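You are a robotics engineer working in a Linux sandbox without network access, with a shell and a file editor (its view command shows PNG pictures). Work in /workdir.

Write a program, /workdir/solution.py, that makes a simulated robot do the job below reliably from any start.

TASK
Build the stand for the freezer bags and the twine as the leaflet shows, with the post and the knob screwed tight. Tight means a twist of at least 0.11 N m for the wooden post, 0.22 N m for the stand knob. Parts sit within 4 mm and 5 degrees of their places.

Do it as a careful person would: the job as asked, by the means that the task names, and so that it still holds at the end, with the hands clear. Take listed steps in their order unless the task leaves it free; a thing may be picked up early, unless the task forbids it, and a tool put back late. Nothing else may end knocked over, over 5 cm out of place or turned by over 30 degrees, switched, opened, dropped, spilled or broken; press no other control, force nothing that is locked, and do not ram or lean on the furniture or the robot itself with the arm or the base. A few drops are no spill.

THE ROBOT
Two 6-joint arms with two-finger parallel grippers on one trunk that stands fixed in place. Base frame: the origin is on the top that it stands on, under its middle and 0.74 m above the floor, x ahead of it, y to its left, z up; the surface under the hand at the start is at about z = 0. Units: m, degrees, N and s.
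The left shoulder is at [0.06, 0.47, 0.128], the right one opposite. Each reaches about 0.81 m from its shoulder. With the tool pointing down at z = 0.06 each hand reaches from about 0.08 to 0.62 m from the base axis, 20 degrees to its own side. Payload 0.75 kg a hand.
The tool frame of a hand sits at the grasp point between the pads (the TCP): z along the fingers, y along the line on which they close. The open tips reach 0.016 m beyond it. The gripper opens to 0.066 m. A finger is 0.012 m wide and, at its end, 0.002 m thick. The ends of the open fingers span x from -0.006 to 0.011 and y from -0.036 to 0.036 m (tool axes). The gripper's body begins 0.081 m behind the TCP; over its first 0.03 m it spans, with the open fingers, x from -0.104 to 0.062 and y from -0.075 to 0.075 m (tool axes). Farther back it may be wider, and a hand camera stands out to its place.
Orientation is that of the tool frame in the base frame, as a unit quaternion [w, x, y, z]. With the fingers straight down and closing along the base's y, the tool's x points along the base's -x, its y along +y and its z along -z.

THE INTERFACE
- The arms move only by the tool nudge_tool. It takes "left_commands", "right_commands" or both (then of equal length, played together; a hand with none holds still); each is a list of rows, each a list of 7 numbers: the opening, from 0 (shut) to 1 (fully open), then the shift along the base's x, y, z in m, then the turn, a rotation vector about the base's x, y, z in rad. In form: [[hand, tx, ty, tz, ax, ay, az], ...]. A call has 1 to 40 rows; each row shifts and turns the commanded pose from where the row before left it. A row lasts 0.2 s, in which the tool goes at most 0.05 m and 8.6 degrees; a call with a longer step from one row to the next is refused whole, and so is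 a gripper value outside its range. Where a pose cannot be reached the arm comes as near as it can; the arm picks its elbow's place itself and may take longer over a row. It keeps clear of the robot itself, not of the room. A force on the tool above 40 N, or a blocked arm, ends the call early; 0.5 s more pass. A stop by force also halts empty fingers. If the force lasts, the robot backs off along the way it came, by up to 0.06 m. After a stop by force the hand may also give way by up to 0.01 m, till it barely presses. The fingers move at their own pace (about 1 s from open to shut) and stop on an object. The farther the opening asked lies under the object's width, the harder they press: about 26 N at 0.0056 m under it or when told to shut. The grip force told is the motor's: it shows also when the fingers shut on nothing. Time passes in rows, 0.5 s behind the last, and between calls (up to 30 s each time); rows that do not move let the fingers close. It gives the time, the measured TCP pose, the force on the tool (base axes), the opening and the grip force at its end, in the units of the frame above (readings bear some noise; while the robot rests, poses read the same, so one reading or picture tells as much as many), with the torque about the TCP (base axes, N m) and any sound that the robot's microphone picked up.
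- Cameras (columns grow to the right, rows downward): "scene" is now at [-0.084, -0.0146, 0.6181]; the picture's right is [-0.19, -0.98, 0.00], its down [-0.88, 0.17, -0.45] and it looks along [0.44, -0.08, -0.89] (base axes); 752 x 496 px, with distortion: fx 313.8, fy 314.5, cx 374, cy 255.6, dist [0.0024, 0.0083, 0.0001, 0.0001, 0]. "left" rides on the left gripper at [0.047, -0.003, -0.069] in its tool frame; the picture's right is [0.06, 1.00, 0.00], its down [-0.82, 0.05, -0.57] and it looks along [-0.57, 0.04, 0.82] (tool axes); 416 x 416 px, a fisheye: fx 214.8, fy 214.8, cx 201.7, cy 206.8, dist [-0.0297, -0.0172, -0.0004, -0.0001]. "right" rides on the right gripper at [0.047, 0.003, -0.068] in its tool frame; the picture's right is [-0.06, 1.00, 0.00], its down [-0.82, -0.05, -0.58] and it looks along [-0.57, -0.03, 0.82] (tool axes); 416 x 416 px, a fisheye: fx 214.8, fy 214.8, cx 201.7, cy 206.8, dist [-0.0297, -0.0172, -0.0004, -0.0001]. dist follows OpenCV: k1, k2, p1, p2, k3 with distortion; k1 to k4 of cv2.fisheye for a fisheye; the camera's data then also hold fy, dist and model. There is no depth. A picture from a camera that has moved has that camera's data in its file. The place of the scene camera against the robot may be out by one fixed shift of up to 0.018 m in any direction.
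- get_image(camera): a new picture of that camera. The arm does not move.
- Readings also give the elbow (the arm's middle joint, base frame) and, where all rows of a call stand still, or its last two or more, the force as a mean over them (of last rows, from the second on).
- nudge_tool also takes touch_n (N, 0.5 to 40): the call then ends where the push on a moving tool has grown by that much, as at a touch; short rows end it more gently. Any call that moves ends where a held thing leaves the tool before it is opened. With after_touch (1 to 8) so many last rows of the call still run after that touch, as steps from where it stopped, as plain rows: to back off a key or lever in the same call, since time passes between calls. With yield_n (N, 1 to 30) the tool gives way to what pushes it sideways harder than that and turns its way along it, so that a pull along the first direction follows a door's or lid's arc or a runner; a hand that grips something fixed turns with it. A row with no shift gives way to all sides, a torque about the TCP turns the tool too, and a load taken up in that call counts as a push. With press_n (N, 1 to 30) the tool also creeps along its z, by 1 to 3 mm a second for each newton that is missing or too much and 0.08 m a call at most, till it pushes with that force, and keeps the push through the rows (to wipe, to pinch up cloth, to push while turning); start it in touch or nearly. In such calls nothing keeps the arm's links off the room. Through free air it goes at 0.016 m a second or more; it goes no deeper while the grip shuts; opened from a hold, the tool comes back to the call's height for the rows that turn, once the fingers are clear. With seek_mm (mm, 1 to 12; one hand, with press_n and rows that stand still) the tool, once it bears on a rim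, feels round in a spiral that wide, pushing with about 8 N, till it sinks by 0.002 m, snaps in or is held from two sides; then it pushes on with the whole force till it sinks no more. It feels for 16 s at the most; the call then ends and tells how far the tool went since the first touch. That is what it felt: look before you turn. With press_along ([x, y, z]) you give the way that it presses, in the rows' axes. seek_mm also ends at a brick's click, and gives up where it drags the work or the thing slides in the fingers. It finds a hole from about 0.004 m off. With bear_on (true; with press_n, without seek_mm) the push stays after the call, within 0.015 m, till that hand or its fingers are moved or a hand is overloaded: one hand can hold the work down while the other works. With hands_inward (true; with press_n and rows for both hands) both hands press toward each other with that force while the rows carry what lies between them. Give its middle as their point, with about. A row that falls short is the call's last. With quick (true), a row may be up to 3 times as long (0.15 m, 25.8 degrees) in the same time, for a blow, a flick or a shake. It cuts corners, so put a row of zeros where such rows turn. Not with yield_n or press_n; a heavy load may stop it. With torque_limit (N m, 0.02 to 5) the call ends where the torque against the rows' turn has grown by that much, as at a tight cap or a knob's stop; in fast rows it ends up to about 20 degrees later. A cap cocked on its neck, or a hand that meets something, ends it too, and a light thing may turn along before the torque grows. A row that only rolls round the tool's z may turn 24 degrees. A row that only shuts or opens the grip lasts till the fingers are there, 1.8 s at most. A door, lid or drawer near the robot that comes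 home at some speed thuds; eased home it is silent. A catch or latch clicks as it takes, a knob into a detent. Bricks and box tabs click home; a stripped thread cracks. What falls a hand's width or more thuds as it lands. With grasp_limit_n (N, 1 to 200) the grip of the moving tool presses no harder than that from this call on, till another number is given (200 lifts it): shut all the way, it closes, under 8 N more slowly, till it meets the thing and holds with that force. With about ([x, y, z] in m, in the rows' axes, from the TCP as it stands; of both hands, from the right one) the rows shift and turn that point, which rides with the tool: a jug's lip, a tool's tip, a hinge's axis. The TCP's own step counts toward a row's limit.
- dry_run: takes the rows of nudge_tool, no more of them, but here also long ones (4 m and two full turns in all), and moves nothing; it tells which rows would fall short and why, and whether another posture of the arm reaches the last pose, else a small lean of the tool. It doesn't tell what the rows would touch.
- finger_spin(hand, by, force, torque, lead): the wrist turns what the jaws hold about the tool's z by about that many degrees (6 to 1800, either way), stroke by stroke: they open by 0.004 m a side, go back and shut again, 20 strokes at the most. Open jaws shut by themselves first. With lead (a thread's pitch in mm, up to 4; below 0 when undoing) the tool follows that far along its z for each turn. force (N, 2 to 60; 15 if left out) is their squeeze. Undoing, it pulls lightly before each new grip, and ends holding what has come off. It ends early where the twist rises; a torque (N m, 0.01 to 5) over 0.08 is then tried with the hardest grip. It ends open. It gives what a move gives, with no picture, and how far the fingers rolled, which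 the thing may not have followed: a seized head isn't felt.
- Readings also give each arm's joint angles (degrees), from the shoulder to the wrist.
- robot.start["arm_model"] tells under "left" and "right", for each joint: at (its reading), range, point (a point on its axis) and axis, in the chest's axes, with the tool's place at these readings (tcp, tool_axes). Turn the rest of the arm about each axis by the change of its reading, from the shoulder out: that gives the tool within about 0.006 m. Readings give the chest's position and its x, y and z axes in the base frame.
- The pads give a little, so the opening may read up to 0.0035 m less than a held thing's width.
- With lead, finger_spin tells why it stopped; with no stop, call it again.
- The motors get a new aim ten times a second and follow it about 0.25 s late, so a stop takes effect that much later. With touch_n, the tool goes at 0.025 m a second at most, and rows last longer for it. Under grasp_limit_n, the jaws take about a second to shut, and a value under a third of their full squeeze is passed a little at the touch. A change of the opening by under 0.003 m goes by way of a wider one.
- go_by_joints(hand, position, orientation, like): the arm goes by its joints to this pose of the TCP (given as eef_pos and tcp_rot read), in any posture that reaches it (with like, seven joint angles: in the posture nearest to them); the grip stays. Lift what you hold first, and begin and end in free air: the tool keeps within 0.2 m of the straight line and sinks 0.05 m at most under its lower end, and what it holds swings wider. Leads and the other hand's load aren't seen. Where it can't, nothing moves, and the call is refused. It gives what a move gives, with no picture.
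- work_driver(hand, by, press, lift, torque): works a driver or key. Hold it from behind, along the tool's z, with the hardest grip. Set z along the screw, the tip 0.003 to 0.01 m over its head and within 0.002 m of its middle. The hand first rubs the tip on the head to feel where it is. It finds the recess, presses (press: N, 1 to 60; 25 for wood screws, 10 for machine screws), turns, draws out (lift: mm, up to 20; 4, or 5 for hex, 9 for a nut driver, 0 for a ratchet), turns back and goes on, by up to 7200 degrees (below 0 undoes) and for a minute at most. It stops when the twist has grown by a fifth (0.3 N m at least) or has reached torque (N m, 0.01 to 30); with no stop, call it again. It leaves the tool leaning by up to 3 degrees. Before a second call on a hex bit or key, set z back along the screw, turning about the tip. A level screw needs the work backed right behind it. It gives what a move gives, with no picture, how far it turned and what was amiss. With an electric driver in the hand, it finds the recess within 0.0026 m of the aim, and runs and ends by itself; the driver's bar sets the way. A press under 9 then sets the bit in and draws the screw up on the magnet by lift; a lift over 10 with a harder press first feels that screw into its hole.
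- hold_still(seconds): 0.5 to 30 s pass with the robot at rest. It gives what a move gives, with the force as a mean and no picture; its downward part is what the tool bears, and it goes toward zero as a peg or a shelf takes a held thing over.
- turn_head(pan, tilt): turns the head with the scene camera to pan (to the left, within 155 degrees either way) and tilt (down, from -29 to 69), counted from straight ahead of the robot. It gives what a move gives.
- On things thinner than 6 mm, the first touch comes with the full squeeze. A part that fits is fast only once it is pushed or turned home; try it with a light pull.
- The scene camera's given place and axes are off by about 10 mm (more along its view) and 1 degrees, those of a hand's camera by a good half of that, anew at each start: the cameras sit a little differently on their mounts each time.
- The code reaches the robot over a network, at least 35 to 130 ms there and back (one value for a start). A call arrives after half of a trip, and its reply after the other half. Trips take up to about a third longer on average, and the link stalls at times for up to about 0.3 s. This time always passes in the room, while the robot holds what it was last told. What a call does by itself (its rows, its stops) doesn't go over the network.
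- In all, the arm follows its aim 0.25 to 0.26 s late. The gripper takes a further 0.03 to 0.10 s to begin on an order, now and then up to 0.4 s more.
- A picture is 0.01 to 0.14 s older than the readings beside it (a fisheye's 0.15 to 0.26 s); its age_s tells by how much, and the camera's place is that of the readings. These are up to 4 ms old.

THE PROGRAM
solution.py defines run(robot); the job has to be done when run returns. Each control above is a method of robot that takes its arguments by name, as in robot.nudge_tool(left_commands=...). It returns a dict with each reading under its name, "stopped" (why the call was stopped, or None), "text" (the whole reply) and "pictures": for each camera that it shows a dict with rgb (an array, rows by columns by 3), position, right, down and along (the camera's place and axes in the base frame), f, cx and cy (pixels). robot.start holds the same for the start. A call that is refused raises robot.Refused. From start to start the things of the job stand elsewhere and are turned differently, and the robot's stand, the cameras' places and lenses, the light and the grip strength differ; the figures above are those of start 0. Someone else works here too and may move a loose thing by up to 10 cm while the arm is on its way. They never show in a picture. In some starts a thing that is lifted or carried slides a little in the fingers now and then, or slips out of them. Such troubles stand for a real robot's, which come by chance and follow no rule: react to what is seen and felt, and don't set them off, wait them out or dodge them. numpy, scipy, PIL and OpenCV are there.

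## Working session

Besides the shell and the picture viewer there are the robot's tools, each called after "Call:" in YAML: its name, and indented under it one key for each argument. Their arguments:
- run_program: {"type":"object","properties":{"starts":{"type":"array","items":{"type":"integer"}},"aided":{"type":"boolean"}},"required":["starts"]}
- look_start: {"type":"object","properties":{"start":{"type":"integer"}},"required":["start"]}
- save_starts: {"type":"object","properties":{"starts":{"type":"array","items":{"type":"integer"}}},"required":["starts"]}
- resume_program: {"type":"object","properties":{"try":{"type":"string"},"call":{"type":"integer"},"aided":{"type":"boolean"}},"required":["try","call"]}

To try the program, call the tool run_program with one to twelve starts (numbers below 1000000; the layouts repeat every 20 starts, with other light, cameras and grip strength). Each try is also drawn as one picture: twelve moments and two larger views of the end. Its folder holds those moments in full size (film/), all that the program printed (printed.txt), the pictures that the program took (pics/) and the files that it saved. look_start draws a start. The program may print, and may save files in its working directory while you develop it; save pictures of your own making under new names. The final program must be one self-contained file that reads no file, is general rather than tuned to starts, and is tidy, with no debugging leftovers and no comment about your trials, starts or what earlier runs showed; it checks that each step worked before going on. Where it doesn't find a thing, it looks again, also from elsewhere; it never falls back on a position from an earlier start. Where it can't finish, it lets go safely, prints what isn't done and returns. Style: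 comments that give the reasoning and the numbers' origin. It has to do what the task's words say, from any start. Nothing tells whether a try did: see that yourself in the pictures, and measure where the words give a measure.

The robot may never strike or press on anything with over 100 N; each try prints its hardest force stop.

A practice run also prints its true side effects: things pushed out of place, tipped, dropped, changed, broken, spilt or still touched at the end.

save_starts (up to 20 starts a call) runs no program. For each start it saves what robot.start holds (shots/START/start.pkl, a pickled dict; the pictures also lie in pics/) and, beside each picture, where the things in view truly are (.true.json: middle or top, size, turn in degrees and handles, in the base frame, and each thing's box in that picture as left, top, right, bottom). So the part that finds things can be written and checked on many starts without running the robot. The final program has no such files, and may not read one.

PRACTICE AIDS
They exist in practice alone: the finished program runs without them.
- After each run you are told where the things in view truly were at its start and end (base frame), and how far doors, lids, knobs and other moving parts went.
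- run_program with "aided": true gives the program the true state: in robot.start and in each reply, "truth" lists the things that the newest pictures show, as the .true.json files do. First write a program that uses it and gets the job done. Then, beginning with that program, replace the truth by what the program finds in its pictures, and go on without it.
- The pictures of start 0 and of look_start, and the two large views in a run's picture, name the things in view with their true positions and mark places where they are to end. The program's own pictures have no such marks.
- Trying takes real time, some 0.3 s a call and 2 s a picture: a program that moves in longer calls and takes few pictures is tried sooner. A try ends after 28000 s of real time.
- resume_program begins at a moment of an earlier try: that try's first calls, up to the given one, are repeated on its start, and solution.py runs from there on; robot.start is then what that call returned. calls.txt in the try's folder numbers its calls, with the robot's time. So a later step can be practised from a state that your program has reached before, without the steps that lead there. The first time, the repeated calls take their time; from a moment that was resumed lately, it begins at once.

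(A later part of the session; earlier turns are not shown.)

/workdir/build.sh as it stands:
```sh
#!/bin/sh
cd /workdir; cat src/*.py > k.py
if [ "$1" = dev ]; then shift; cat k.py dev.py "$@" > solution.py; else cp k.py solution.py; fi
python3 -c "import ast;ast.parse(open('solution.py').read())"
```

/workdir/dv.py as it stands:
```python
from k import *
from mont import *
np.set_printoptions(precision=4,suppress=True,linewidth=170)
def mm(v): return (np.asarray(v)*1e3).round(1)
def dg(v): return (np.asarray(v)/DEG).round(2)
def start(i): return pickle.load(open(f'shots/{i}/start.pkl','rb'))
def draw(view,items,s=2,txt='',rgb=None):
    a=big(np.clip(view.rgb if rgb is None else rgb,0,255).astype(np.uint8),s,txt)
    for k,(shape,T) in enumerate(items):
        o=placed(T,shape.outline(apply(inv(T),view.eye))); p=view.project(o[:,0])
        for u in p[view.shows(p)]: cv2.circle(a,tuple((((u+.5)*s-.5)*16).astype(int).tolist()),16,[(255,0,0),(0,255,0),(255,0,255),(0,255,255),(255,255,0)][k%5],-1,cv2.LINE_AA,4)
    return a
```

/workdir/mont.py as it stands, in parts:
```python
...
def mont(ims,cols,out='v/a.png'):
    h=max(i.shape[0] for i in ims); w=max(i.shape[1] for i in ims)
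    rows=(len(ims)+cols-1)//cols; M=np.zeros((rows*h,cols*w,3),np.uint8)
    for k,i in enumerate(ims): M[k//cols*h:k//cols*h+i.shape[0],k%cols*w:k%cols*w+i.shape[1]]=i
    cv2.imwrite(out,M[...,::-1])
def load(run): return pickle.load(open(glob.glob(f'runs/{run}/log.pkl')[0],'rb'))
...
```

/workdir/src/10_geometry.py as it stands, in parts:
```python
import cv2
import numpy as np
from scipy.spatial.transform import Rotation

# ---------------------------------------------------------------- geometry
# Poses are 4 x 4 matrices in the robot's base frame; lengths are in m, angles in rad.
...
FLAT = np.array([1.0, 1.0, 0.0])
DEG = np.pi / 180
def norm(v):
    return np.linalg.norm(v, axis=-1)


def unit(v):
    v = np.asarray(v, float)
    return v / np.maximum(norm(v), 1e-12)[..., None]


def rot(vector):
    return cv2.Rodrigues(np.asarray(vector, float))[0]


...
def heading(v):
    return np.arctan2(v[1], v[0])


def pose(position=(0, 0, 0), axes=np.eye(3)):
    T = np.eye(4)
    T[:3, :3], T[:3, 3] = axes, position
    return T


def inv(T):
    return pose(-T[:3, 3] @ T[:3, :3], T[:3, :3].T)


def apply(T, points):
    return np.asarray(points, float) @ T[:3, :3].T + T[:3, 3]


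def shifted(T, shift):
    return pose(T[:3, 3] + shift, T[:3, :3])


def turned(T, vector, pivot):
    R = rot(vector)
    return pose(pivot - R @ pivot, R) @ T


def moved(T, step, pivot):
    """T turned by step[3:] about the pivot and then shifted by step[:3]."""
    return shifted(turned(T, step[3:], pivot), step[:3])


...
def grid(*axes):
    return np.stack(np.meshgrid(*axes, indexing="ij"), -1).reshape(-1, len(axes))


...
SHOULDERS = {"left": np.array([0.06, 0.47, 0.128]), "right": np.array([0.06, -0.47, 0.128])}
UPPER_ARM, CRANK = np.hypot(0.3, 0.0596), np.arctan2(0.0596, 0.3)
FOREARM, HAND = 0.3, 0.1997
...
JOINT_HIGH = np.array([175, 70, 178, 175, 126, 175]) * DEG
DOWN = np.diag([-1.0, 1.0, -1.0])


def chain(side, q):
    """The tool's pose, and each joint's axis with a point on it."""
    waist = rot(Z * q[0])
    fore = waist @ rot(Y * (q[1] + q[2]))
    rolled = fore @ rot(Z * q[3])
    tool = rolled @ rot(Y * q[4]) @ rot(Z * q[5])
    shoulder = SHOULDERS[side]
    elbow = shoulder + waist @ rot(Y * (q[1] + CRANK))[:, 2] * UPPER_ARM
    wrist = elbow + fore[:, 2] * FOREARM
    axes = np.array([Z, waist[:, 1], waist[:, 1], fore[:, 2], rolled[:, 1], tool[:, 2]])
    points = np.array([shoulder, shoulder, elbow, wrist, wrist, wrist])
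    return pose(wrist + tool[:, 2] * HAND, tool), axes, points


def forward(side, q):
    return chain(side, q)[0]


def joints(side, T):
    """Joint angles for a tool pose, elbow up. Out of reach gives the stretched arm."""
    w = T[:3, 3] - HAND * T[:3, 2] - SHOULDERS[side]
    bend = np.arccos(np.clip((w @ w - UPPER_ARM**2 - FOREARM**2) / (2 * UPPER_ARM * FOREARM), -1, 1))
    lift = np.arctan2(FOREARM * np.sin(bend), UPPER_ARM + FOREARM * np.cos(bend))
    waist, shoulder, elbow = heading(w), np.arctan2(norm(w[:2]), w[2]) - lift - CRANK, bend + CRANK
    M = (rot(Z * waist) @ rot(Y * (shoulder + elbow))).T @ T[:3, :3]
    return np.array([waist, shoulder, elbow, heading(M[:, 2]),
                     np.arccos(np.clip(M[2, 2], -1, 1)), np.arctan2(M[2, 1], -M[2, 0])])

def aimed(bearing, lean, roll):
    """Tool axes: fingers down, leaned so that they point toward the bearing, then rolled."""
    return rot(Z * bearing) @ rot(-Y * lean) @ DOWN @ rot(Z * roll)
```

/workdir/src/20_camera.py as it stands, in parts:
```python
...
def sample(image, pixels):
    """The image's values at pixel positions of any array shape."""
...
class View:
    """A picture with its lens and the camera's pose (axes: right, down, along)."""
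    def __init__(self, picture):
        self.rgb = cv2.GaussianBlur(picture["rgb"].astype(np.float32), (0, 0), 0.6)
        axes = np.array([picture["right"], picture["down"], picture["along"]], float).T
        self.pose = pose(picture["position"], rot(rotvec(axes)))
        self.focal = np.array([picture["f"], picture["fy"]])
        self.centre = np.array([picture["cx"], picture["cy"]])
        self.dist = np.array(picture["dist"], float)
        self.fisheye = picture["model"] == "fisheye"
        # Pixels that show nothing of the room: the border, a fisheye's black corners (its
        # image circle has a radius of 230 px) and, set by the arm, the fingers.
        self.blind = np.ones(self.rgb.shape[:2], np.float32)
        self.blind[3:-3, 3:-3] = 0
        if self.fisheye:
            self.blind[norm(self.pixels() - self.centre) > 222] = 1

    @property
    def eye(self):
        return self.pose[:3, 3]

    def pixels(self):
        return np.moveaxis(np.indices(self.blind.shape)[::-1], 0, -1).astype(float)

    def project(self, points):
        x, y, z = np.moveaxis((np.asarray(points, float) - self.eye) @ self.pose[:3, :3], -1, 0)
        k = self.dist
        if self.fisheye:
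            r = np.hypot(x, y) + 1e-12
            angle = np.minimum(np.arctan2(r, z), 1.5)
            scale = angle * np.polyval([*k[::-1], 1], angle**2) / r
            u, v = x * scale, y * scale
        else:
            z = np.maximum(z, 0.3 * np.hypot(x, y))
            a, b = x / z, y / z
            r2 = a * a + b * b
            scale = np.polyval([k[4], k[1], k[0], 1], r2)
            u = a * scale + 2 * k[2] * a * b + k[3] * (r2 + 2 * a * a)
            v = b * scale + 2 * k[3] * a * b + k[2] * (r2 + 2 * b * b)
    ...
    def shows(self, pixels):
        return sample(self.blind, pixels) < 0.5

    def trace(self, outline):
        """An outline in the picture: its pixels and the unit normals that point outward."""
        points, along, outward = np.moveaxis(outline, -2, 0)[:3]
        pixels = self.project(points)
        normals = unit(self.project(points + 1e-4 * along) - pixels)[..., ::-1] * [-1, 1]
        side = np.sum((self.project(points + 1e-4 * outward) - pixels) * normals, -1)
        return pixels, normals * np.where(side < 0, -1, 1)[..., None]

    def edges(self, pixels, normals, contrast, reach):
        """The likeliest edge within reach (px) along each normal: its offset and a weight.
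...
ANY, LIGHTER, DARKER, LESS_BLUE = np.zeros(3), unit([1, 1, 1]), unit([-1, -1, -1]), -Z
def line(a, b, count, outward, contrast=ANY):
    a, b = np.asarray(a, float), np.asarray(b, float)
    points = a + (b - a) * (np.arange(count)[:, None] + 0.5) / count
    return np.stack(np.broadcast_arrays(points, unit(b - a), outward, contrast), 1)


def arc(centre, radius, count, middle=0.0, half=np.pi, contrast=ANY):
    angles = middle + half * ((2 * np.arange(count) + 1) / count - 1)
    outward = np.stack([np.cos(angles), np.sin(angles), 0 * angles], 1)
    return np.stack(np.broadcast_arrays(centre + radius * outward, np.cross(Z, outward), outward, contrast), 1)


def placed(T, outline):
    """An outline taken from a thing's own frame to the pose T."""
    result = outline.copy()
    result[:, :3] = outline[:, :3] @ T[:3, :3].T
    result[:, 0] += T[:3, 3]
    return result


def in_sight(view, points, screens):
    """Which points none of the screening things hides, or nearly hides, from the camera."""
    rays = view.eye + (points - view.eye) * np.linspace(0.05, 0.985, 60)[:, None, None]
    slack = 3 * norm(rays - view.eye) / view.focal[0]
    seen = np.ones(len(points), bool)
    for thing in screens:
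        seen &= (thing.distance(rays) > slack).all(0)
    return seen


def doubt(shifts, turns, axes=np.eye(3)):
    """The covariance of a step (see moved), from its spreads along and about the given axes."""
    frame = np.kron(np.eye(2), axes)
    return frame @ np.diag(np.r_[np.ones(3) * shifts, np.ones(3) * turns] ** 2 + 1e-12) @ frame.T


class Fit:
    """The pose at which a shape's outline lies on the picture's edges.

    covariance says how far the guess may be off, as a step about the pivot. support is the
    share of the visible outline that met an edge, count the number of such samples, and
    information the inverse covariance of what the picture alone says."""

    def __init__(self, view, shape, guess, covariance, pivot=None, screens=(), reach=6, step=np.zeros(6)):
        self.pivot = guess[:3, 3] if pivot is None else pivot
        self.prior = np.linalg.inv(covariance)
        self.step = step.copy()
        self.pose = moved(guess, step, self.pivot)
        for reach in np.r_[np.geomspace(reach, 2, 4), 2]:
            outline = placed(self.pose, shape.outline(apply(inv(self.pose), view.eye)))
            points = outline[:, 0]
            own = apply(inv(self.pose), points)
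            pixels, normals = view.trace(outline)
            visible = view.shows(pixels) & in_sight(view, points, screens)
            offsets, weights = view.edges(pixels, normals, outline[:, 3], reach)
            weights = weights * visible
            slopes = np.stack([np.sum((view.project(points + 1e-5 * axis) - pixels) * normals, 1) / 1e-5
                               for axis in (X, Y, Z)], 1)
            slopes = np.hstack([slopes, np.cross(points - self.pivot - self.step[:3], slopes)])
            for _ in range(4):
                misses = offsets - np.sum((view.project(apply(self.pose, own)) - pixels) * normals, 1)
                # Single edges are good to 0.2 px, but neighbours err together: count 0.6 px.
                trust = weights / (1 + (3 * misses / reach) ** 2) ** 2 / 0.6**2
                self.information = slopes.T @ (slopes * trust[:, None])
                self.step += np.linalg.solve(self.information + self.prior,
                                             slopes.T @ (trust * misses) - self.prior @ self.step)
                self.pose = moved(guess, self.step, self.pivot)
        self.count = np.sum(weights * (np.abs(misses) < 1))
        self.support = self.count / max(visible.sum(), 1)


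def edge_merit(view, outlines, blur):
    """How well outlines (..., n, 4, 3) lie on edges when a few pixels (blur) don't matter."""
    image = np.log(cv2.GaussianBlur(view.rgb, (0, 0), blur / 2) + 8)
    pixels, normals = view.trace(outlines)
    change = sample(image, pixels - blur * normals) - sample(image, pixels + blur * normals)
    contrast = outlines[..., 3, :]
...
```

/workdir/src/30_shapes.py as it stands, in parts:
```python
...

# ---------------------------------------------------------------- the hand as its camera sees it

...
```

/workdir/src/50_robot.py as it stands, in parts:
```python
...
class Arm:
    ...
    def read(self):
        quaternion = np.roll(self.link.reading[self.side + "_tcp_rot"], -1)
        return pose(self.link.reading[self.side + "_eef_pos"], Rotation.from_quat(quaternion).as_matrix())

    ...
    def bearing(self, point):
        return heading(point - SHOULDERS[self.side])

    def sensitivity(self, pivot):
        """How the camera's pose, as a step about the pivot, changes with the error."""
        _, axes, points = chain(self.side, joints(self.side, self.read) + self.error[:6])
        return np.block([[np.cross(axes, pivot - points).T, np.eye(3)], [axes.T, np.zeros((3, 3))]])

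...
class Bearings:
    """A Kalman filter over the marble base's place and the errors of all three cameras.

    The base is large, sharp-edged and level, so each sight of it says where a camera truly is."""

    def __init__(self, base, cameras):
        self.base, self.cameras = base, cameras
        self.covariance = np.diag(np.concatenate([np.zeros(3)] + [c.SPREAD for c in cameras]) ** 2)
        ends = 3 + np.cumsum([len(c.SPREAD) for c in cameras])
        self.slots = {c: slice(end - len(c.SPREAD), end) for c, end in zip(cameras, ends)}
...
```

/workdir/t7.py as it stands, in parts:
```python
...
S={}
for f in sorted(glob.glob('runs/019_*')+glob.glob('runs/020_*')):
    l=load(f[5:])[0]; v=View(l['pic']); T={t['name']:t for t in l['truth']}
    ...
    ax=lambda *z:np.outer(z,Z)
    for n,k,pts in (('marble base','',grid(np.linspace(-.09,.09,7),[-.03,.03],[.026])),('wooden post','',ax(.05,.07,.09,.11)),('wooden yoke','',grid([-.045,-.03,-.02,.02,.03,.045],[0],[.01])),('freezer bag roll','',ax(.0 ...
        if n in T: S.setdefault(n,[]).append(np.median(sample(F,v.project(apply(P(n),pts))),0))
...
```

```bash
cd /workdir && cp -r src src_old && python3 - <<'E'
s=open('src/10_geometry.py').read()
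s=s.replace('''def pose(position=(0, 0, 0), axes=np.eye(3)):
    T = np.eye(4)
    T[:3, :3], T[:3, 3] = axes, position
    return T


def inv(T):
    return pose(-T[:3, 3] @ T[:3, :3], T[:3, :3].T)


def apply(T, points):
    return np.asarray(points, float) @ T[:3, :3].T + T[:3, 3]


def shifted(T, shift):
    return pose(T[:3, 3] + shift, T[:3, :3])
''','''def pose(position=(0, 0, 0), axes=np.eye(3)):
    """One pose, or a stack of them."""
    T = np.zeros(np.broadcast_shapes(np.shape(position)[:-1], np.shape(axes)[:-2]) + (4, 4))
    T[..., :3, :3], T[..., :3, 3], T[..., 3, 3] = axes, position, 1
    return T


def spin(axis, angles):
    """Poses that turn about an axis through the origin."""
    K, angles = np.cross(np.eye(3), axis), np.asarray(angles)[..., None, None]
    return pose(axes=np.eye(3) + np.sin(angles) * K + (1 - np.cos(angles)) * (K @ K))


def apply(T, points):
    """Points carried by a pose; by a stack of poses, one set of points for each."""
    origin = T[..., None, :3, 3] if T.ndim > 2 else T[:3, 3]
    return np.asarray(points, float) @ np.swapaxes(T[..., :3, :3], -1, -2) + origin


def shifted(T, shift):
    return pose(T[..., :3, 3] + shift, T[..., :3, :3])
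''').replace("import numpy as np\n","import numpy as np\nfrom numpy.linalg import inv\nfrom scipy.sparse.csgraph import dijkstra\n")
s=s.replace("return np.arctan2(v[1], v[0])","return np.arctan2(v[..., 1], v[..., 0])")
a=s.index("def chain("); b=s.index("def aimed(")
s=s[:a]+'''def chain(side, q):
    """The frames of the six joints, each turned by its own angle."""
    waist, shoulder, elbow, twist, pitch, roll = np.moveaxis(q, -1, 0)
    frames = [pose(SHOULDERS[side]) @ spin(Z, waist)]
    for link in (spin(Y, shoulder + CRANK), pose(Z * UPPER_ARM) @ spin(Y, elbow - CRANK),
                 pose(Z * FOREARM) @ spin(Z, twist), spin(Y, pitch), spin(Z, roll) @ pose(Z * HAND)):
        frames.append(frames[-1] @ link)
    return frames


def forward(side, q):
    return chain(side, q)[-1]


def joints(side, T):
    """Joint angles for tool poses, elbow up. Out of reach gives the stretched arm."""
    w = T[..., :3, 3] - HAND * T[..., :3, 2] - SHOULDERS[side]
    bend = np.arccos(np.clip((norm(w) ** 2 - UPPER_ARM**2 - FOREARM**2) / (2 * UPPER_ARM * FOREARM), -1, 1))
    lift = np.arctan2(FOREARM * np.sin(bend), UPPER_ARM + FOREARM * np.cos(bend))
    waist, shoulder, elbow = heading(w), np.arctan2(norm(w[..., :2]), w[..., 2]) - lift - CRANK, bend + CRANK
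    M = spin(Y, -shoulder - elbow) @ spin(Z, -waist) @ T
    return np.stack([waist, shoulder, elbow, heading(M[..., 2]), np.arccos(np.clip(M[..., 2, 2], -1, 1)),
                     np.arctan2(M[..., 2, 1], -M[..., 2, 0])], -1)


'''+s[b:]
s=s.replace("DOWN = np.diag","JOINT_AXES = np.array([Z, Y, Y, Z, Y, Z])\nDOWN = np.diag")
open('src/10_geometry.py','w').write(s)

s=open('src/50_robot.py').read()
s=s.replace('''        _, axes, points = chain(self.side, joints(self.side, self.read) + self.error[:6])
''','''        frames = np.array(chain(self.side, joints(self.side, self.read) + self.error[:6]))
        axes, points = np.einsum("nij,nj->ni", frames[:, :3, :3], JOINT_AXES), frames[:, :3, 3]
''')
open('src/50_robot.py','w').write(s)

s=open('src/20_camera.py').read()
a=s.index("def placed("); b=s.index("def doubt(")
s=s[:a]+'''def placed(T, outline):
    """An outline taken from a thing's own frame to the pose T, or to each of a stack."""
    result = np.broadcast_to(outline, T.shape[:-2] + outline.shape).copy()
    result[..., :3, :] = outline[:, :3] @ np.swapaxes(T[..., None, :3, :3], -1, -2)
    result[..., 0, :] += T[..., None, :3, 3]
    return result


def in_sight(eye, points, screens):
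    """Which points none of the screening things hides, or nearly hides, from the eye."""
    shares = np.linspace(0.05, 0.99, 70)[:, None]
    rays = eye + (points - eye) * shares[..., None]
    slack = np.minimum(0.01 * shares, 0.25 * (1 - shares)) * norm(points - eye)
    seen = np.ones(len(points), bool)
    for thing in screens:
        seen &= (thing.distance(rays) > slack).all(0)
    return seen


'''+s[b:]
a=s.index("class Fit:")
s=s[:a]+'''class Fit:
    """The pose at which a shape's outline lies on the picture's edges.

    covariance says how far the guess may be off, as a step about the pivot. support is the
    share of the visible outline that met an edge, count the number of such samples, and
    information the inverse covariance of what the picture alone says."""

    def __init__(self, view, shape, guess, covariance, pivot=None, screens=(), reach=5, step=np.zeros(6)):
        pivot = guess[:3, 3] if pivot is None else pivot
        self.prior, self.step, self.pose = inv(covariance), step.copy(), moved(guess, step, pivot)
        for index, reach in enumerate(np.r_[np.geomspace(reach, 2, 4), 2]):
            if index % 3 == 0:
                whole = shape.outline(apply(inv(self.pose), view.eye))
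                own = whole[in_sight(view.eye, apply(self.pose, whole[:, 0]), screens)]
            outline = placed(self.pose, own)
            points = outline[:, 0]
            pixels, normals = view.trace(outline)
            visible = view.shows(pixels)
            offsets, weights = view.edges(pixels, normals, outline[:, 3], reach)
            weights = weights * visible
            slopes = np.stack([np.sum((view.project(points + 1e-5 * axis) - pixels) * normals, 1) / 1e-5
                               for axis in (X, Y, Z)], 1)
            slopes = np.hstack([slopes, np.cross(points - pivot - self.step[:3], slopes)])
            for _ in range(4):
                misses = offsets - np.sum((view.project(apply(self.pose, own[:, 0])) - pixels) * normals, 1)
                # Single edges are good to 0.2 px, but neighbours err together: count 0.6 px.
                trust = weights / (1 + (3 * misses / reach) ** 2) ** 2 / 0.6**2
                self.information = slopes.T @ (slopes * trust[:, None])
                self.step += np.linalg.solve(self.information + self.prior,
                                             slopes.T @ (trust * misses) - self.prior @ self.step)
                self.pose = moved(guess, self.step, pivot)
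        self.count = np.sum(weights * (np.abs(misses) < 1))
        # A scrap of outline proves little, so at least 40 % of the whole counts as visible.
        self.support = self.count / max(visible.sum(), 0.4 * len(whole), 1)


def edge_merit(view, outlines, blur):
    """How well outlines (..., n, 4, 3) lie on edges when a few pixels (blur) don't matter."""
    image = view.soft(blur)
    pixels, normals = view.trace(outlines)
    change = sample(image, pixels - blur * normals) - sample(image, pixels + blur * normals)
    contrast = outlines[..., 3, :]
    step = np.where(contrast.any(-1), np.sum(change * contrast, -1), norm(change))
    # Capped, so that the whole outline counts for more than a few hard edges.
    return np.mean(np.clip(step / 0.5, -0.5, 1) * view.shows(pixels), -1)


def search(view, shape, guess, covariance, screens=(), pivot=None):
    """A Fit whose guess may be many pixels off: it starts from the best of a cloud of poses."""
    pivot = guess[:3, 3] if pivot is None else pivot
    outline = placed(guess, shape.outline(apply(inv(guess), view.eye)))
    outline = outline[in_sight(view.eye, outline[:, 0], screens)]
    outline = placed(pose(-pivot), outline[::1 + len(outline) // 70])
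    random, root = np.random.default_rng(0), np.linalg.cholesky(covariance)
    cloud = np.zeros((1, 6))
    for scatter, count, blur in ((1.2, 1500, 5), (0.35, 40, 3), (0.12, 30, 2)) if len(outline) else ():
        cloud = np.vstack([cloud, (cloud + scatter * random.normal(size=(count, *cloud.shape))).reshape(-1, 6)])
        steps = cloud @ root.T
        poses = pose(pivot + steps[:, :3], Rotation.from_rotvec(steps[:, 3:]).as_matrix())
        merit = edge_merit(view, placed(poses, outline), blur) - 0.002 * norm(cloud) ** 2
        cloud = cloud[np.argsort(-merit)[:15]]
    fits = [Fit(view, shape, guess, covariance, pivot, screens, 5, step) for step in (np.zeros(6), root @ cloud[0])]
    return max(fits, key=lambda fit: fit.count)


'''
s=s.replace('''            self.blind[norm(self.pixels() - self.centre) > 222] = 1
''','''            self.blind[norm(self.pixels() - self.centre) > 222] = 1
        self.softened = {}

    def soft(self, blur):
        """The logarithm of the blurred picture, in which a contrast is the same in any light."""
        if blur not in self.softened:
            self.softened[blur] = np.log(cv2.GaussianBlur(self.rgb, (0, 0), blur / 2) + 6)
        return self.softened[blur]

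    def likeness(self, colour):
        """For each pixel, how well (0 to 1) it suits a colour.

        A colour is a range each of lightness, redness and blueness. All three are counted from
        the grey table's, which takes out the lamp's and the camera's cast."""
        table = self.project(grid(np.arange(0, 0.5, 0.02), np.arange(-0.45, 0.45, 0.02), [0]))
        table = np.vstack([table[self.shows(table)], self.centre])
        red, green, blue = cv2.split(self.soft(1) - np.median(sample(self.soft(1), table), 0))
        likeness = 1
        for value, (low, high), fade in zip(((red + green + blue) / 3, red - green, blue - green),
                                            colour, (0.25, 0.07, 0.08)):
            likeness = likeness * np.clip(1 - np.maximum(low - value, value - high) / fade, 0, 1)
        return likeness.astype(np.float32)
''')
open('src/20_camera.py','w').write(s)

s=open('src/30_shapes.py').read()
b=s.index("# ---------------------------------------------------------------- the hand as")
open('src/35_hand.py','w').write(s[b:])
open('src/30_shapes.py','w').write('''# ---------------------------------------------------------------- shapes
# A shape's frame sits in the middle of its underside, z up. Each gives the distance of points
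# to it, and its outline as seen from an eye.


def solid(*beyond):
    """The distance to a solid, from how far a point lies beyond each pair of its faces."""
    return np.sqrt(sum(np.maximum(b, 0) ** 2 for b in beyond)) + np.minimum(np.max(beyond, 0), 0)


class Round:
    """A turned part: a cylinder, perhaps with a bore, or with a stud or a point on top."""

    def __init__(self, radius, body, height=None, top_radius=0.0, bore=0.0, pointed=False, contrast=ANY):
        self.radius, self.body, self.height = radius, body, height or body
        self.top_radius, self.bore, self.pointed, self.contrast = top_radius, bore, pointed, contrast
        self.width = 2 * radius

    def distance(self, p):
        r, z = np.hypot(p[..., 0], p[..., 1]), p[..., 2]
        return np.minimum(solid(r - self.radius, np.abs(z - self.body / 2) - self.body / 2),
                          solid(r - self.top_radius, np.abs(z - self.height / 2) - self.height / 2))

    def outline(self, eye):
        toward = heading(eye)
        # The eye's rays graze the side at this angle from its own bearing.
        graze = np.arccos(min(self.radius / max(norm(eye[:2]), 1e-9), 1))
        pieces = []
        for angle in (toward - graze, toward + graze) if graze > 0.3 else ():
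            side = rot(Z * angle)[:, 0]
            foot, top = side * self.radius, side * self.top_radius
            pieces.append(line(foot, foot + Z * self.body, int(self.body / 0.006), side, self.contrast))
            if self.top_radius:
                pieces.append(line((foot if self.pointed else top) + Z * self.body, top + Z * self.height, 4, side))
        for z, facing in ((0, eye[2] < 0), (self.body, eye[2] > self.body))[:1 if self.pointed else 2]:
            # Of a face that the eye sees, the far rim is the outline; of the other, the near one.
            middle, half = (toward + np.pi, np.pi - graze) if facing else (toward, graze)
            count = int(half * (3 + self.radius / 0.003))
            pieces.append(arc(Z * z, self.radius, count, middle, half, self.contrast))
            if facing and self.bore:
                pieces.append(arc(Z * z, self.bore, 14, contrast=DARKER))
        return np.concatenate(pieces)

    def balls(self):
        """Spheres (x, y, z, radius) that fill it: a row along its axis, or rings if it is stout."""
        size = min(self.radius, 0.008)
        ring = arc(0 * Z, self.radius - size, 8 if self.radius > size else 1)[:, 0]
        heights = np.linspace(size, self.height - size, int(self.height / 0.012) + 1)
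        return np.array([[x, y, z, size] for z in heights for x, y, _ in ring])


class Slab:
    """A flat block, long along its x, with holes (x, radius) on its middle line."""

    def __init__(self, length, width, height, holes=(), hole_contrast=DARKER):
        self.length, self.width, self.height = length, width, height
        self.holes, self.hole_contrast = holes, hole_contrast

    def distance(self, p):
        return solid(np.abs(p[..., 0]) - self.length / 2, np.abs(p[..., 1]) - self.width / 2,
                     np.abs(p[..., 2] - self.height / 2) - self.height / 2)

    def sides(self):
        """For each side: its outward direction, its foot's middle and half its straight span."""
        half = np.array([self.length, self.width, 0]) / 2
        return [(side, side * half, along * (0.95 * half - 0.003))
                for side, along in ((X, Y), (-X, Y), (Y, X), (-Y, X))]

    def outline(self, eye):
        pieces = [arc(X * x + Z * self.height, radius, 16, contrast=self.hole_contrast)
                  for x, radius in self.holes]
        for side, foot, span in self.sides():
            top = foot + Z * self.height
            # A side face that shows as a sliver (0.3 to 4 px) blurs its two edges into one.
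            face = norm(np.cross(unit(np.cross(foot - eye, span)), unit(np.cross(top - eye, span))))
            face *= np.sign((eye - foot) @ side)
            for middle in [top] if face < 0.0015 else [top, foot] if face > 0.018 else []:
                pieces.append(line(middle - span, middle + span, int(norm(span) / 0.0027), side))
        return np.concatenate(pieces)

    def balls(self):
        size = self.height / 2
        return grid(np.linspace(-1, 1, 15) * (self.length / 2 - size),
                    np.linspace(-1, 1, 3) * (self.width / 2 - size), [size], [size])


class Tray(Slab):
    """A floor with a low rim, of which only the upper edge shows well."""

    FLOOR = 0.004

    def distance(self, p):
        beyond = np.maximum(np.abs(p[..., 0]) - self.length / 2, np.abs(p[..., 1]) - self.width / 2)
        return np.minimum(solid(beyond, p[..., 2] - self.FLOOR),
                          solid(np.abs(beyond + 0.003) - 0.003, p[..., 2] - self.height))

    def outline(self, eye):
        return np.concatenate([line(foot + Z * self.height - span, foot + Z * self.height + span, 24, side)
                               for side, foot, span in self.sides()])


class Thing:
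    """A shape at a pose."""

    def __init__(self, shape, T):
        self.shape, self.pose = shape, T

    @property
    def foot(self):
        return self.pose[:3, 3]

    def distance(self, points):
        return self.shape.distance(apply(inv(self.pose), points))


class Group:
    """Things fixed to each other. The first ones give the outline; the others only take up room."""

    def __init__(self, outlined, others=()):
        self.outlined, self.others = list(outlined), list(others)

    def distance(self, p):
        return np.min([member.distance(p) for member in self.outlined + self.others], 0)

    def outline(self, eye):
        pieces = []
        for member in self.outlined:
            outline = placed(member.pose, member.shape.outline(apply(inv(member.pose), eye)))
            rest = [other for other in self.outlined + self.others if other is not member]
            pieces.append(outline[in_sight(eye, outline[:, 0], rest)])
        return np.concatenate(pieces)


# ---------------------------------------------------------------- the kit
# Sizes are measured in close pictures. Colours are ranges for View.likeness.

SOCKET_X, BASE_TOP, STUD_TOP = 0.064, 0.026, 0.040
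MARBLE = Slab(0.216, 0.104, 0.024, [(-SOCKET_X, 0.0086), (SOCKET_X, 0.0086)], LESS_BLUE)
YOKE = Slab(0.168, 0.036, 0.010, [(-SOCKET_X, 0.006), (0, 0.005), (SOCKET_X, 0.006)])
POST = Round(0.012, 0.140, 0.162, top_radius=0.004)
ROD = Round(0.005, 0.167, 0.177, top_radius=0.001, pointed=True)
ROLL = Round(0.023, 0.130, bore=0.009)
SPOOL = Round(0.025, 0.100, bore=0.009)
KNOB = Round(0.0177, 0.024, contrast=DARKER)

# The rack is part of its tray; the post and the two rods stand in it at these places.
RACK_PLACES = np.array([[-0.056, 0.04, Tray.FLOOR], [0.004, 0.04, Tray.FLOOR], [0.058, 0.04, Tray.FLOOR]])
POST_TRAY = Group([Thing(Tray(0.2, 0.19, 0.01), pose())], [Thing(Slab(0.178, 0.044, 0.034), pose(Y * 0.04))])
# The refill tray has two pegs, and two bars that bear the yoke.
BAR_TOP = 0.016
REFILL_TRAY = Group([Thing(Tray(0.21, 0.19, 0.01), pose())],
                    [Thing(Round(0.006, 0.02), pose([x, 0.04, 0])) for x in (-0.05, 0.05)]
                    + [Thing(Slab(0.01, 0.05, BAR_TOP), pose([x, -0.05, 0])) for x in (-0.035, 0.035)])
# An A3 board that leans back by 28 degrees, and the prop behind it. Its frame is at its lower edge.
BOARD = spin(X, 62 * DEG) @ pose([0, 0.1485, -Tray.FLOOR])
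LEAFLET = Group([Thing(Tray(0.42, 0.297, Tray.FLOOR), BOARD)], [Thing(Slab(0.42, 0.08, 0.2), pose(Y * 0.155))])

WHITE = (0.15, 2), (-0.08, 0.08), (-0.1, 0.08)
GREY = (-0.7, 0.3), (-0.08, 0.08), (-0.06, 0.1)
BLACK = (-3, -0.45), (-0.11, 0.08), (-0.06, 0.12)
BRASS = (-1.2, 0.6), (0, 0.3), (-2, -0.18)
WOOD = (-0.9, 0.3), (0.24, 0.5), (-0.7, -0.25)
TWINE = (-0.7, 0.35), (0.1, 0.23), (-0.5, -0.2)
BEIGE = (-0.3, 0.6), (0.04, 0.17), (-0.33, -0.14)
BLUE = (-0.7, 0.7), (-0.8, -0.22), (0.1, 0.6)
GREEN = (-0.9, 0.2), (-0.5, -0.15), (-0.3, -0.06)


''')
E
cat > src/40_find.py <<'E'
# ---------------------------------------------------------------- finding things

# Where on the table things are looked for: as far as either arm reaches.
TABLE = np.array([[-0.2, -0.62], [0.66, 0.62]])


class Item(Thing):
    """A named thing on the table; its pose is None till it has been seen.

    marks are pairs of a colour and points in its frame that show that colour from any side;
    rests are the ways in which it can rest on the table."""

    def __init__(self, name, shape, marks, rests=(np.eye(4),)):
        super().__init__(shape, None)
        self.name, self.marks, self.rests = name, marks, rests


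class Finder:
    """Looks for one item in one view."""

    def __init__(self, view, item, screens, ground):
        self.view, self.item, self.screens, self.ground = view, item, screens, ground
        self.maps = [view.likeness(colour) for colour, _ in item.marks]

    def tint(self, poses, screens=()):
        """How well the colours suit each pose. The first mark must; the others only add to it."""
        result = 1
        for index, (likeness, (_, points)) in enumerate(zip(self.maps, self.item.marks)):
            points = apply(poses, points)
            pixels = self.view.project(points)
            seen = self.view.shows(pixels)
            if screens:
                seen &= in_sight(self.view.eye, points, screens)
            share = np.sum(sample(likeness, pixels) * seen, -1) / np.maximum(seen.sum(-1), 0.3 * seen.shape[-1])
            result = result * (0.6 + 0.4 * share if index else share)
        return result

    def check(self, guess):
        """Fits the outline from a guess a few pixels off. Gives a score (0 to 1) and the pose."""
        anchor = apply(guess, self.item.marks[0][1].mean(0))
        upright = isinstance(self.item.shape, Round) and abs(guess[2, 2]) > 0.9
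        covariance = doubt([0.006, 0.006, 0.003], 0.5 * DEG if upright else [DEG, DEG, 5 * DEG])
        fit = Fit(self.view, self.item.shape, guess, covariance, anchor, self.screens)
        return fit.support * self.tint(fit.pose, self.screens), fit.pose

    def candidates(self, rest, area):
        """Poses on a grid over the area at which the colours are about right."""
        view, anchor = self.view, apply(rest, self.item.marks[0][1][0])
        # Three pixels apart; the large things, whose marks are wide, get by with five.
        step = 5 if isinstance(self.item.shape, Group) and len(self.item.marks[0][1]) > 2 else 3
        pitch = step * norm(view.eye - np.r_[area.mean(0), anchor[2]]) / view.focal[0]
        places = grid(*[np.arange(*span, pitch) for span in area.T], [anchor[2]])
        places[:, 2] += self.ground(places)
        pixels = view.project(places)
        near = sample(cv2.dilate(self.maps[0], np.ones((7, 7))), pixels) * view.shows(pixels) > 0.5
        upright = isinstance(self.item.shape, Round) and abs(rest[2, 2]) > 0.9
        turns = spin(Z, np.arange(0, 360, 360 if upright else 6) * DEG) @ shifted(rest, -anchor)
        poses = shifted(turns, places[near, None]).reshape(-1, 4, 4)
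        return poses, self.tint(poses)

    def sweep(self, area):
        """The best score and pose in the area, over all the ways in which the item can rest."""
        found = [(0, None)]
        for rest in self.item.rests:
            poses, merit = self.candidates(rest, area)
            if not len(poses):
                continue
            best = np.argsort(-merit)[:min(12000, np.sum(merit >= 0.45 * merit.max()))]
            poses, merit = poses[best], np.sqrt(np.maximum(merit[best], 0))
            # Poses that are seen from about the same side share one outline.
            eyes = apply(inv(poses), [self.view.eye])[:, 0]
            sides = np.round(unit(eyes) * 5) @ [1, 16, 256]
            for side in np.unique(sides):
                outline = self.item.shape.outline(eyes[sides == side].mean(0))
                outlines = placed(poses[sides == side], outline[::1 + len(outline) // 50])
                merit[sides == side] *= edge_merit(self.view, outlines, 3)
            ends = apply(poses, np.vstack([0 * X, X, Z]) * 0.05)
            for _ in range(8):
                best = merit.argmax()
                found.append(self.check(poses[best]))
                merit[norm(ends - ends[best]).max(1) < 0.015] = -1
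        return max(found, key=lambda entry: entry[0])


def axis_points(*heights):
    return np.outer(heights, Z)


class World:
    """What is known of the things on the table."""

    def __init__(self):
        marble = Thing(MARBLE, pose(Z * (BASE_TOP - MARBLE.height)))
        stud = Thing(Round(0.004, STUD_TOP), pose())
        self.stand = Item("marble base", Group([marble], [stud]), [
            (BRASS, grid([-SOCKET_X, SOCKET_X], [0], [BASE_TOP])),
            (WHITE, grid([-0.09, -0.03, 0.03, 0.09], [-0.035, 0.035], [BASE_TOP])),
            (WHITE, grid([-0.03, 0.03], [0], [BASE_TOP]))])
        self.leaflet = Item("leaflet", LEAFLET, [
            (WHITE, apply(BOARD, grid([0, -0.1, 0.1, -0.18, 0.18], [-0.135, -0.01], [Tray.FLOOR])))])
        self.post_tray = Item("post tray", POST_TRAY, [
            (GREEN, grid([0, -0.07, 0.07], [-0.03, -0.07], [Tray.FLOOR])),
            (GREY, grid([-0.078, -0.025, 0.03, 0.078], [0.035], [0.025]))])
        self.refill_tray = Item("refill tray", REFILL_TRAY, [
            (BEIGE, grid([0, -0.08, 0.08], [0.01, 0.07], [Tray.FLOOR])),
            (WOOD, grid([-0.04, 0.04], [-0.05], [BAR_TOP + YOKE.height]))])
        self.post = Item("post", POST, [(WOOD, axis_points(0.08, 0.05, 0.065, 0.095, 0.11, 0.125))])
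        self.rods = [Item("rod", ROD, [(((-2, 2), (-0.2, 0.2), (-0.2, 0.2)), axis_points(0.09, 0.06, 0.12, 0.15))])
                     for _ in range(2)]
        self.roll = Item("bag roll", ROLL, [(BLUE, axis_points(0.09, 0.075, 0.1, 0.002))])
        self.spool = Item("twine spool", SPOOL, [(TWINE, axis_points(0.06, 0.01, 0.025, 0.04, 0.075))])
        self.yoke = Item("yoke", YOKE, [(WOOD, grid([0.02, -0.02, 0.045, -0.045], [-0.008, 0.008], [YOKE.height]))],
                         [pose(Z * (BAR_TOP - Tray.FLOOR))])
        self.knob = Item("knob", KNOB, [(BLACK, grid([0, -0.008, 0.008], [0, -0.008, 0.008], [KNOB.height / 2]))])
        self.trays = [self.post_tray, self.refill_tray]
        # Tall things come first, since they may hide part of the others.
        self.items = [self.stand, self.roll, self.post, *self.trays, self.leaflet, *self.rods,
                      self.spool, self.yoke, self.knob]

    def things(self, *without):
        return [item for item in self.items if item.pose is not None and item not in without]

    def ground(self, places):
        """The height of what a thing at these places rests on."""
        heights = np.zeros(np.shape(places)[:-1])
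        for tray in self.trays:
            if tray.pose is not None:
                heights = np.maximum(heights, Tray.FLOOR * (tray.distance(places * FLAT) < 0))
        return heights


E
./build.sh; cat > t8.py <<'E'
from dv import *
import time
N={'marble base':'marble base','post':'wooden post','bag roll':'freezer bag roll','twine spool':'twine spool','yoke':'wooden yoke','knob':'stand knob','post tray':'post tray','refill tray':'refill tray','leaflet':'bag stand leaflet','rod':'pointed rod'}
ims=[]
fs=sorted(glob.glob('runs/019_*')+glob.glob('runs/020_*'))
if len(sys.argv)>1: fs=[f for f in fs if f[-2:] in sys.argv[1:]]
for f in fs:
    l=load(f[5:])[0]; v=View(l['pic']); W=World(); out=[]; t0=time.time()
    for it in W.items:
        F=Finder(v,it,W.things(it),W.ground if not isinstance(it.shape,Group) else (lambda p:0))
        if it in W.rods: s,T=F.check(W.post_tray.pose@pose(RACK_PLACES[1+W.rods.index(it)]))
        else: s,T=F.sweep(TABLE)
        it.pose=T; ts=[t for t in l['truth'] if t['name']==N[it.name]]
        if it is W.stand:
            t=ts[0]; b=pose(np.array(t['centre'])*FLAT,rot(Z*t['yaw']*DEG)); e=norm(T[:2,3]-b[:2,3]); fit=search(v,it.shape,b,doubt([.015,.015,.01],.015)); v.pose=b@inv(fit.pose)@v.pose; it.pose=b
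        else: e=min([norm((apply(T,Y*.0965) if it is W.leaflet else T[:3,3])[:2]-t['centre'][:2]) for t in ts]+[.999])
        y=(heading(T[:3,0])/DEG-ts[0]['yaw']+180)%360-180 if ts and it in W.trays else 0
        out.append(f"{it.name.split()[-1][:4]} {s:.2f} {e*1e3:3.0f}"+(f' Y{y:.0f}' if abs(y)>4 else ''))
    print(f[-2:],'|'.join(out),f'{time.time()-t0:.0f}s'); ims.append(draw(v,[(i.shape,i.pose) for i in W.items],1.3,f[-2:])[:520,100:880])
mont(ims[:4],2)
E
python3 t8.py 21 26 32 36
```

```text
21 base 0.33 275|roll 0.89   8|post 0.57  14|tray 0.95  18|tray 0.95   8|leaf 0.70 999|rod 0.00  17|rod 0.00  61|spoo 0.90   4|yoke 0.98   6|knob 0.50 240 5s
26 base 0.32 146|roll 0.89   2|post 0.62   2|tray 0.88   3|tray 0.80   2|leaf 0.73 999|rod 0.72   3|rod 0.21  58|spoo 0.49   4|yoke 0.64   3|knob 0.71   8 3sTraceback (most recent call last):
  File "/workdir/t8.py", line 16, in <module>
    else: e=min([norm((apply(T,Y*.0965) if it is W.leaflet else T[:3,3])[:2]-t['centre'][:2]) for t in ts]+[.999])
                                                                ~^^^^^^
TypeError: 'NoneType' object is not subscriptable
```

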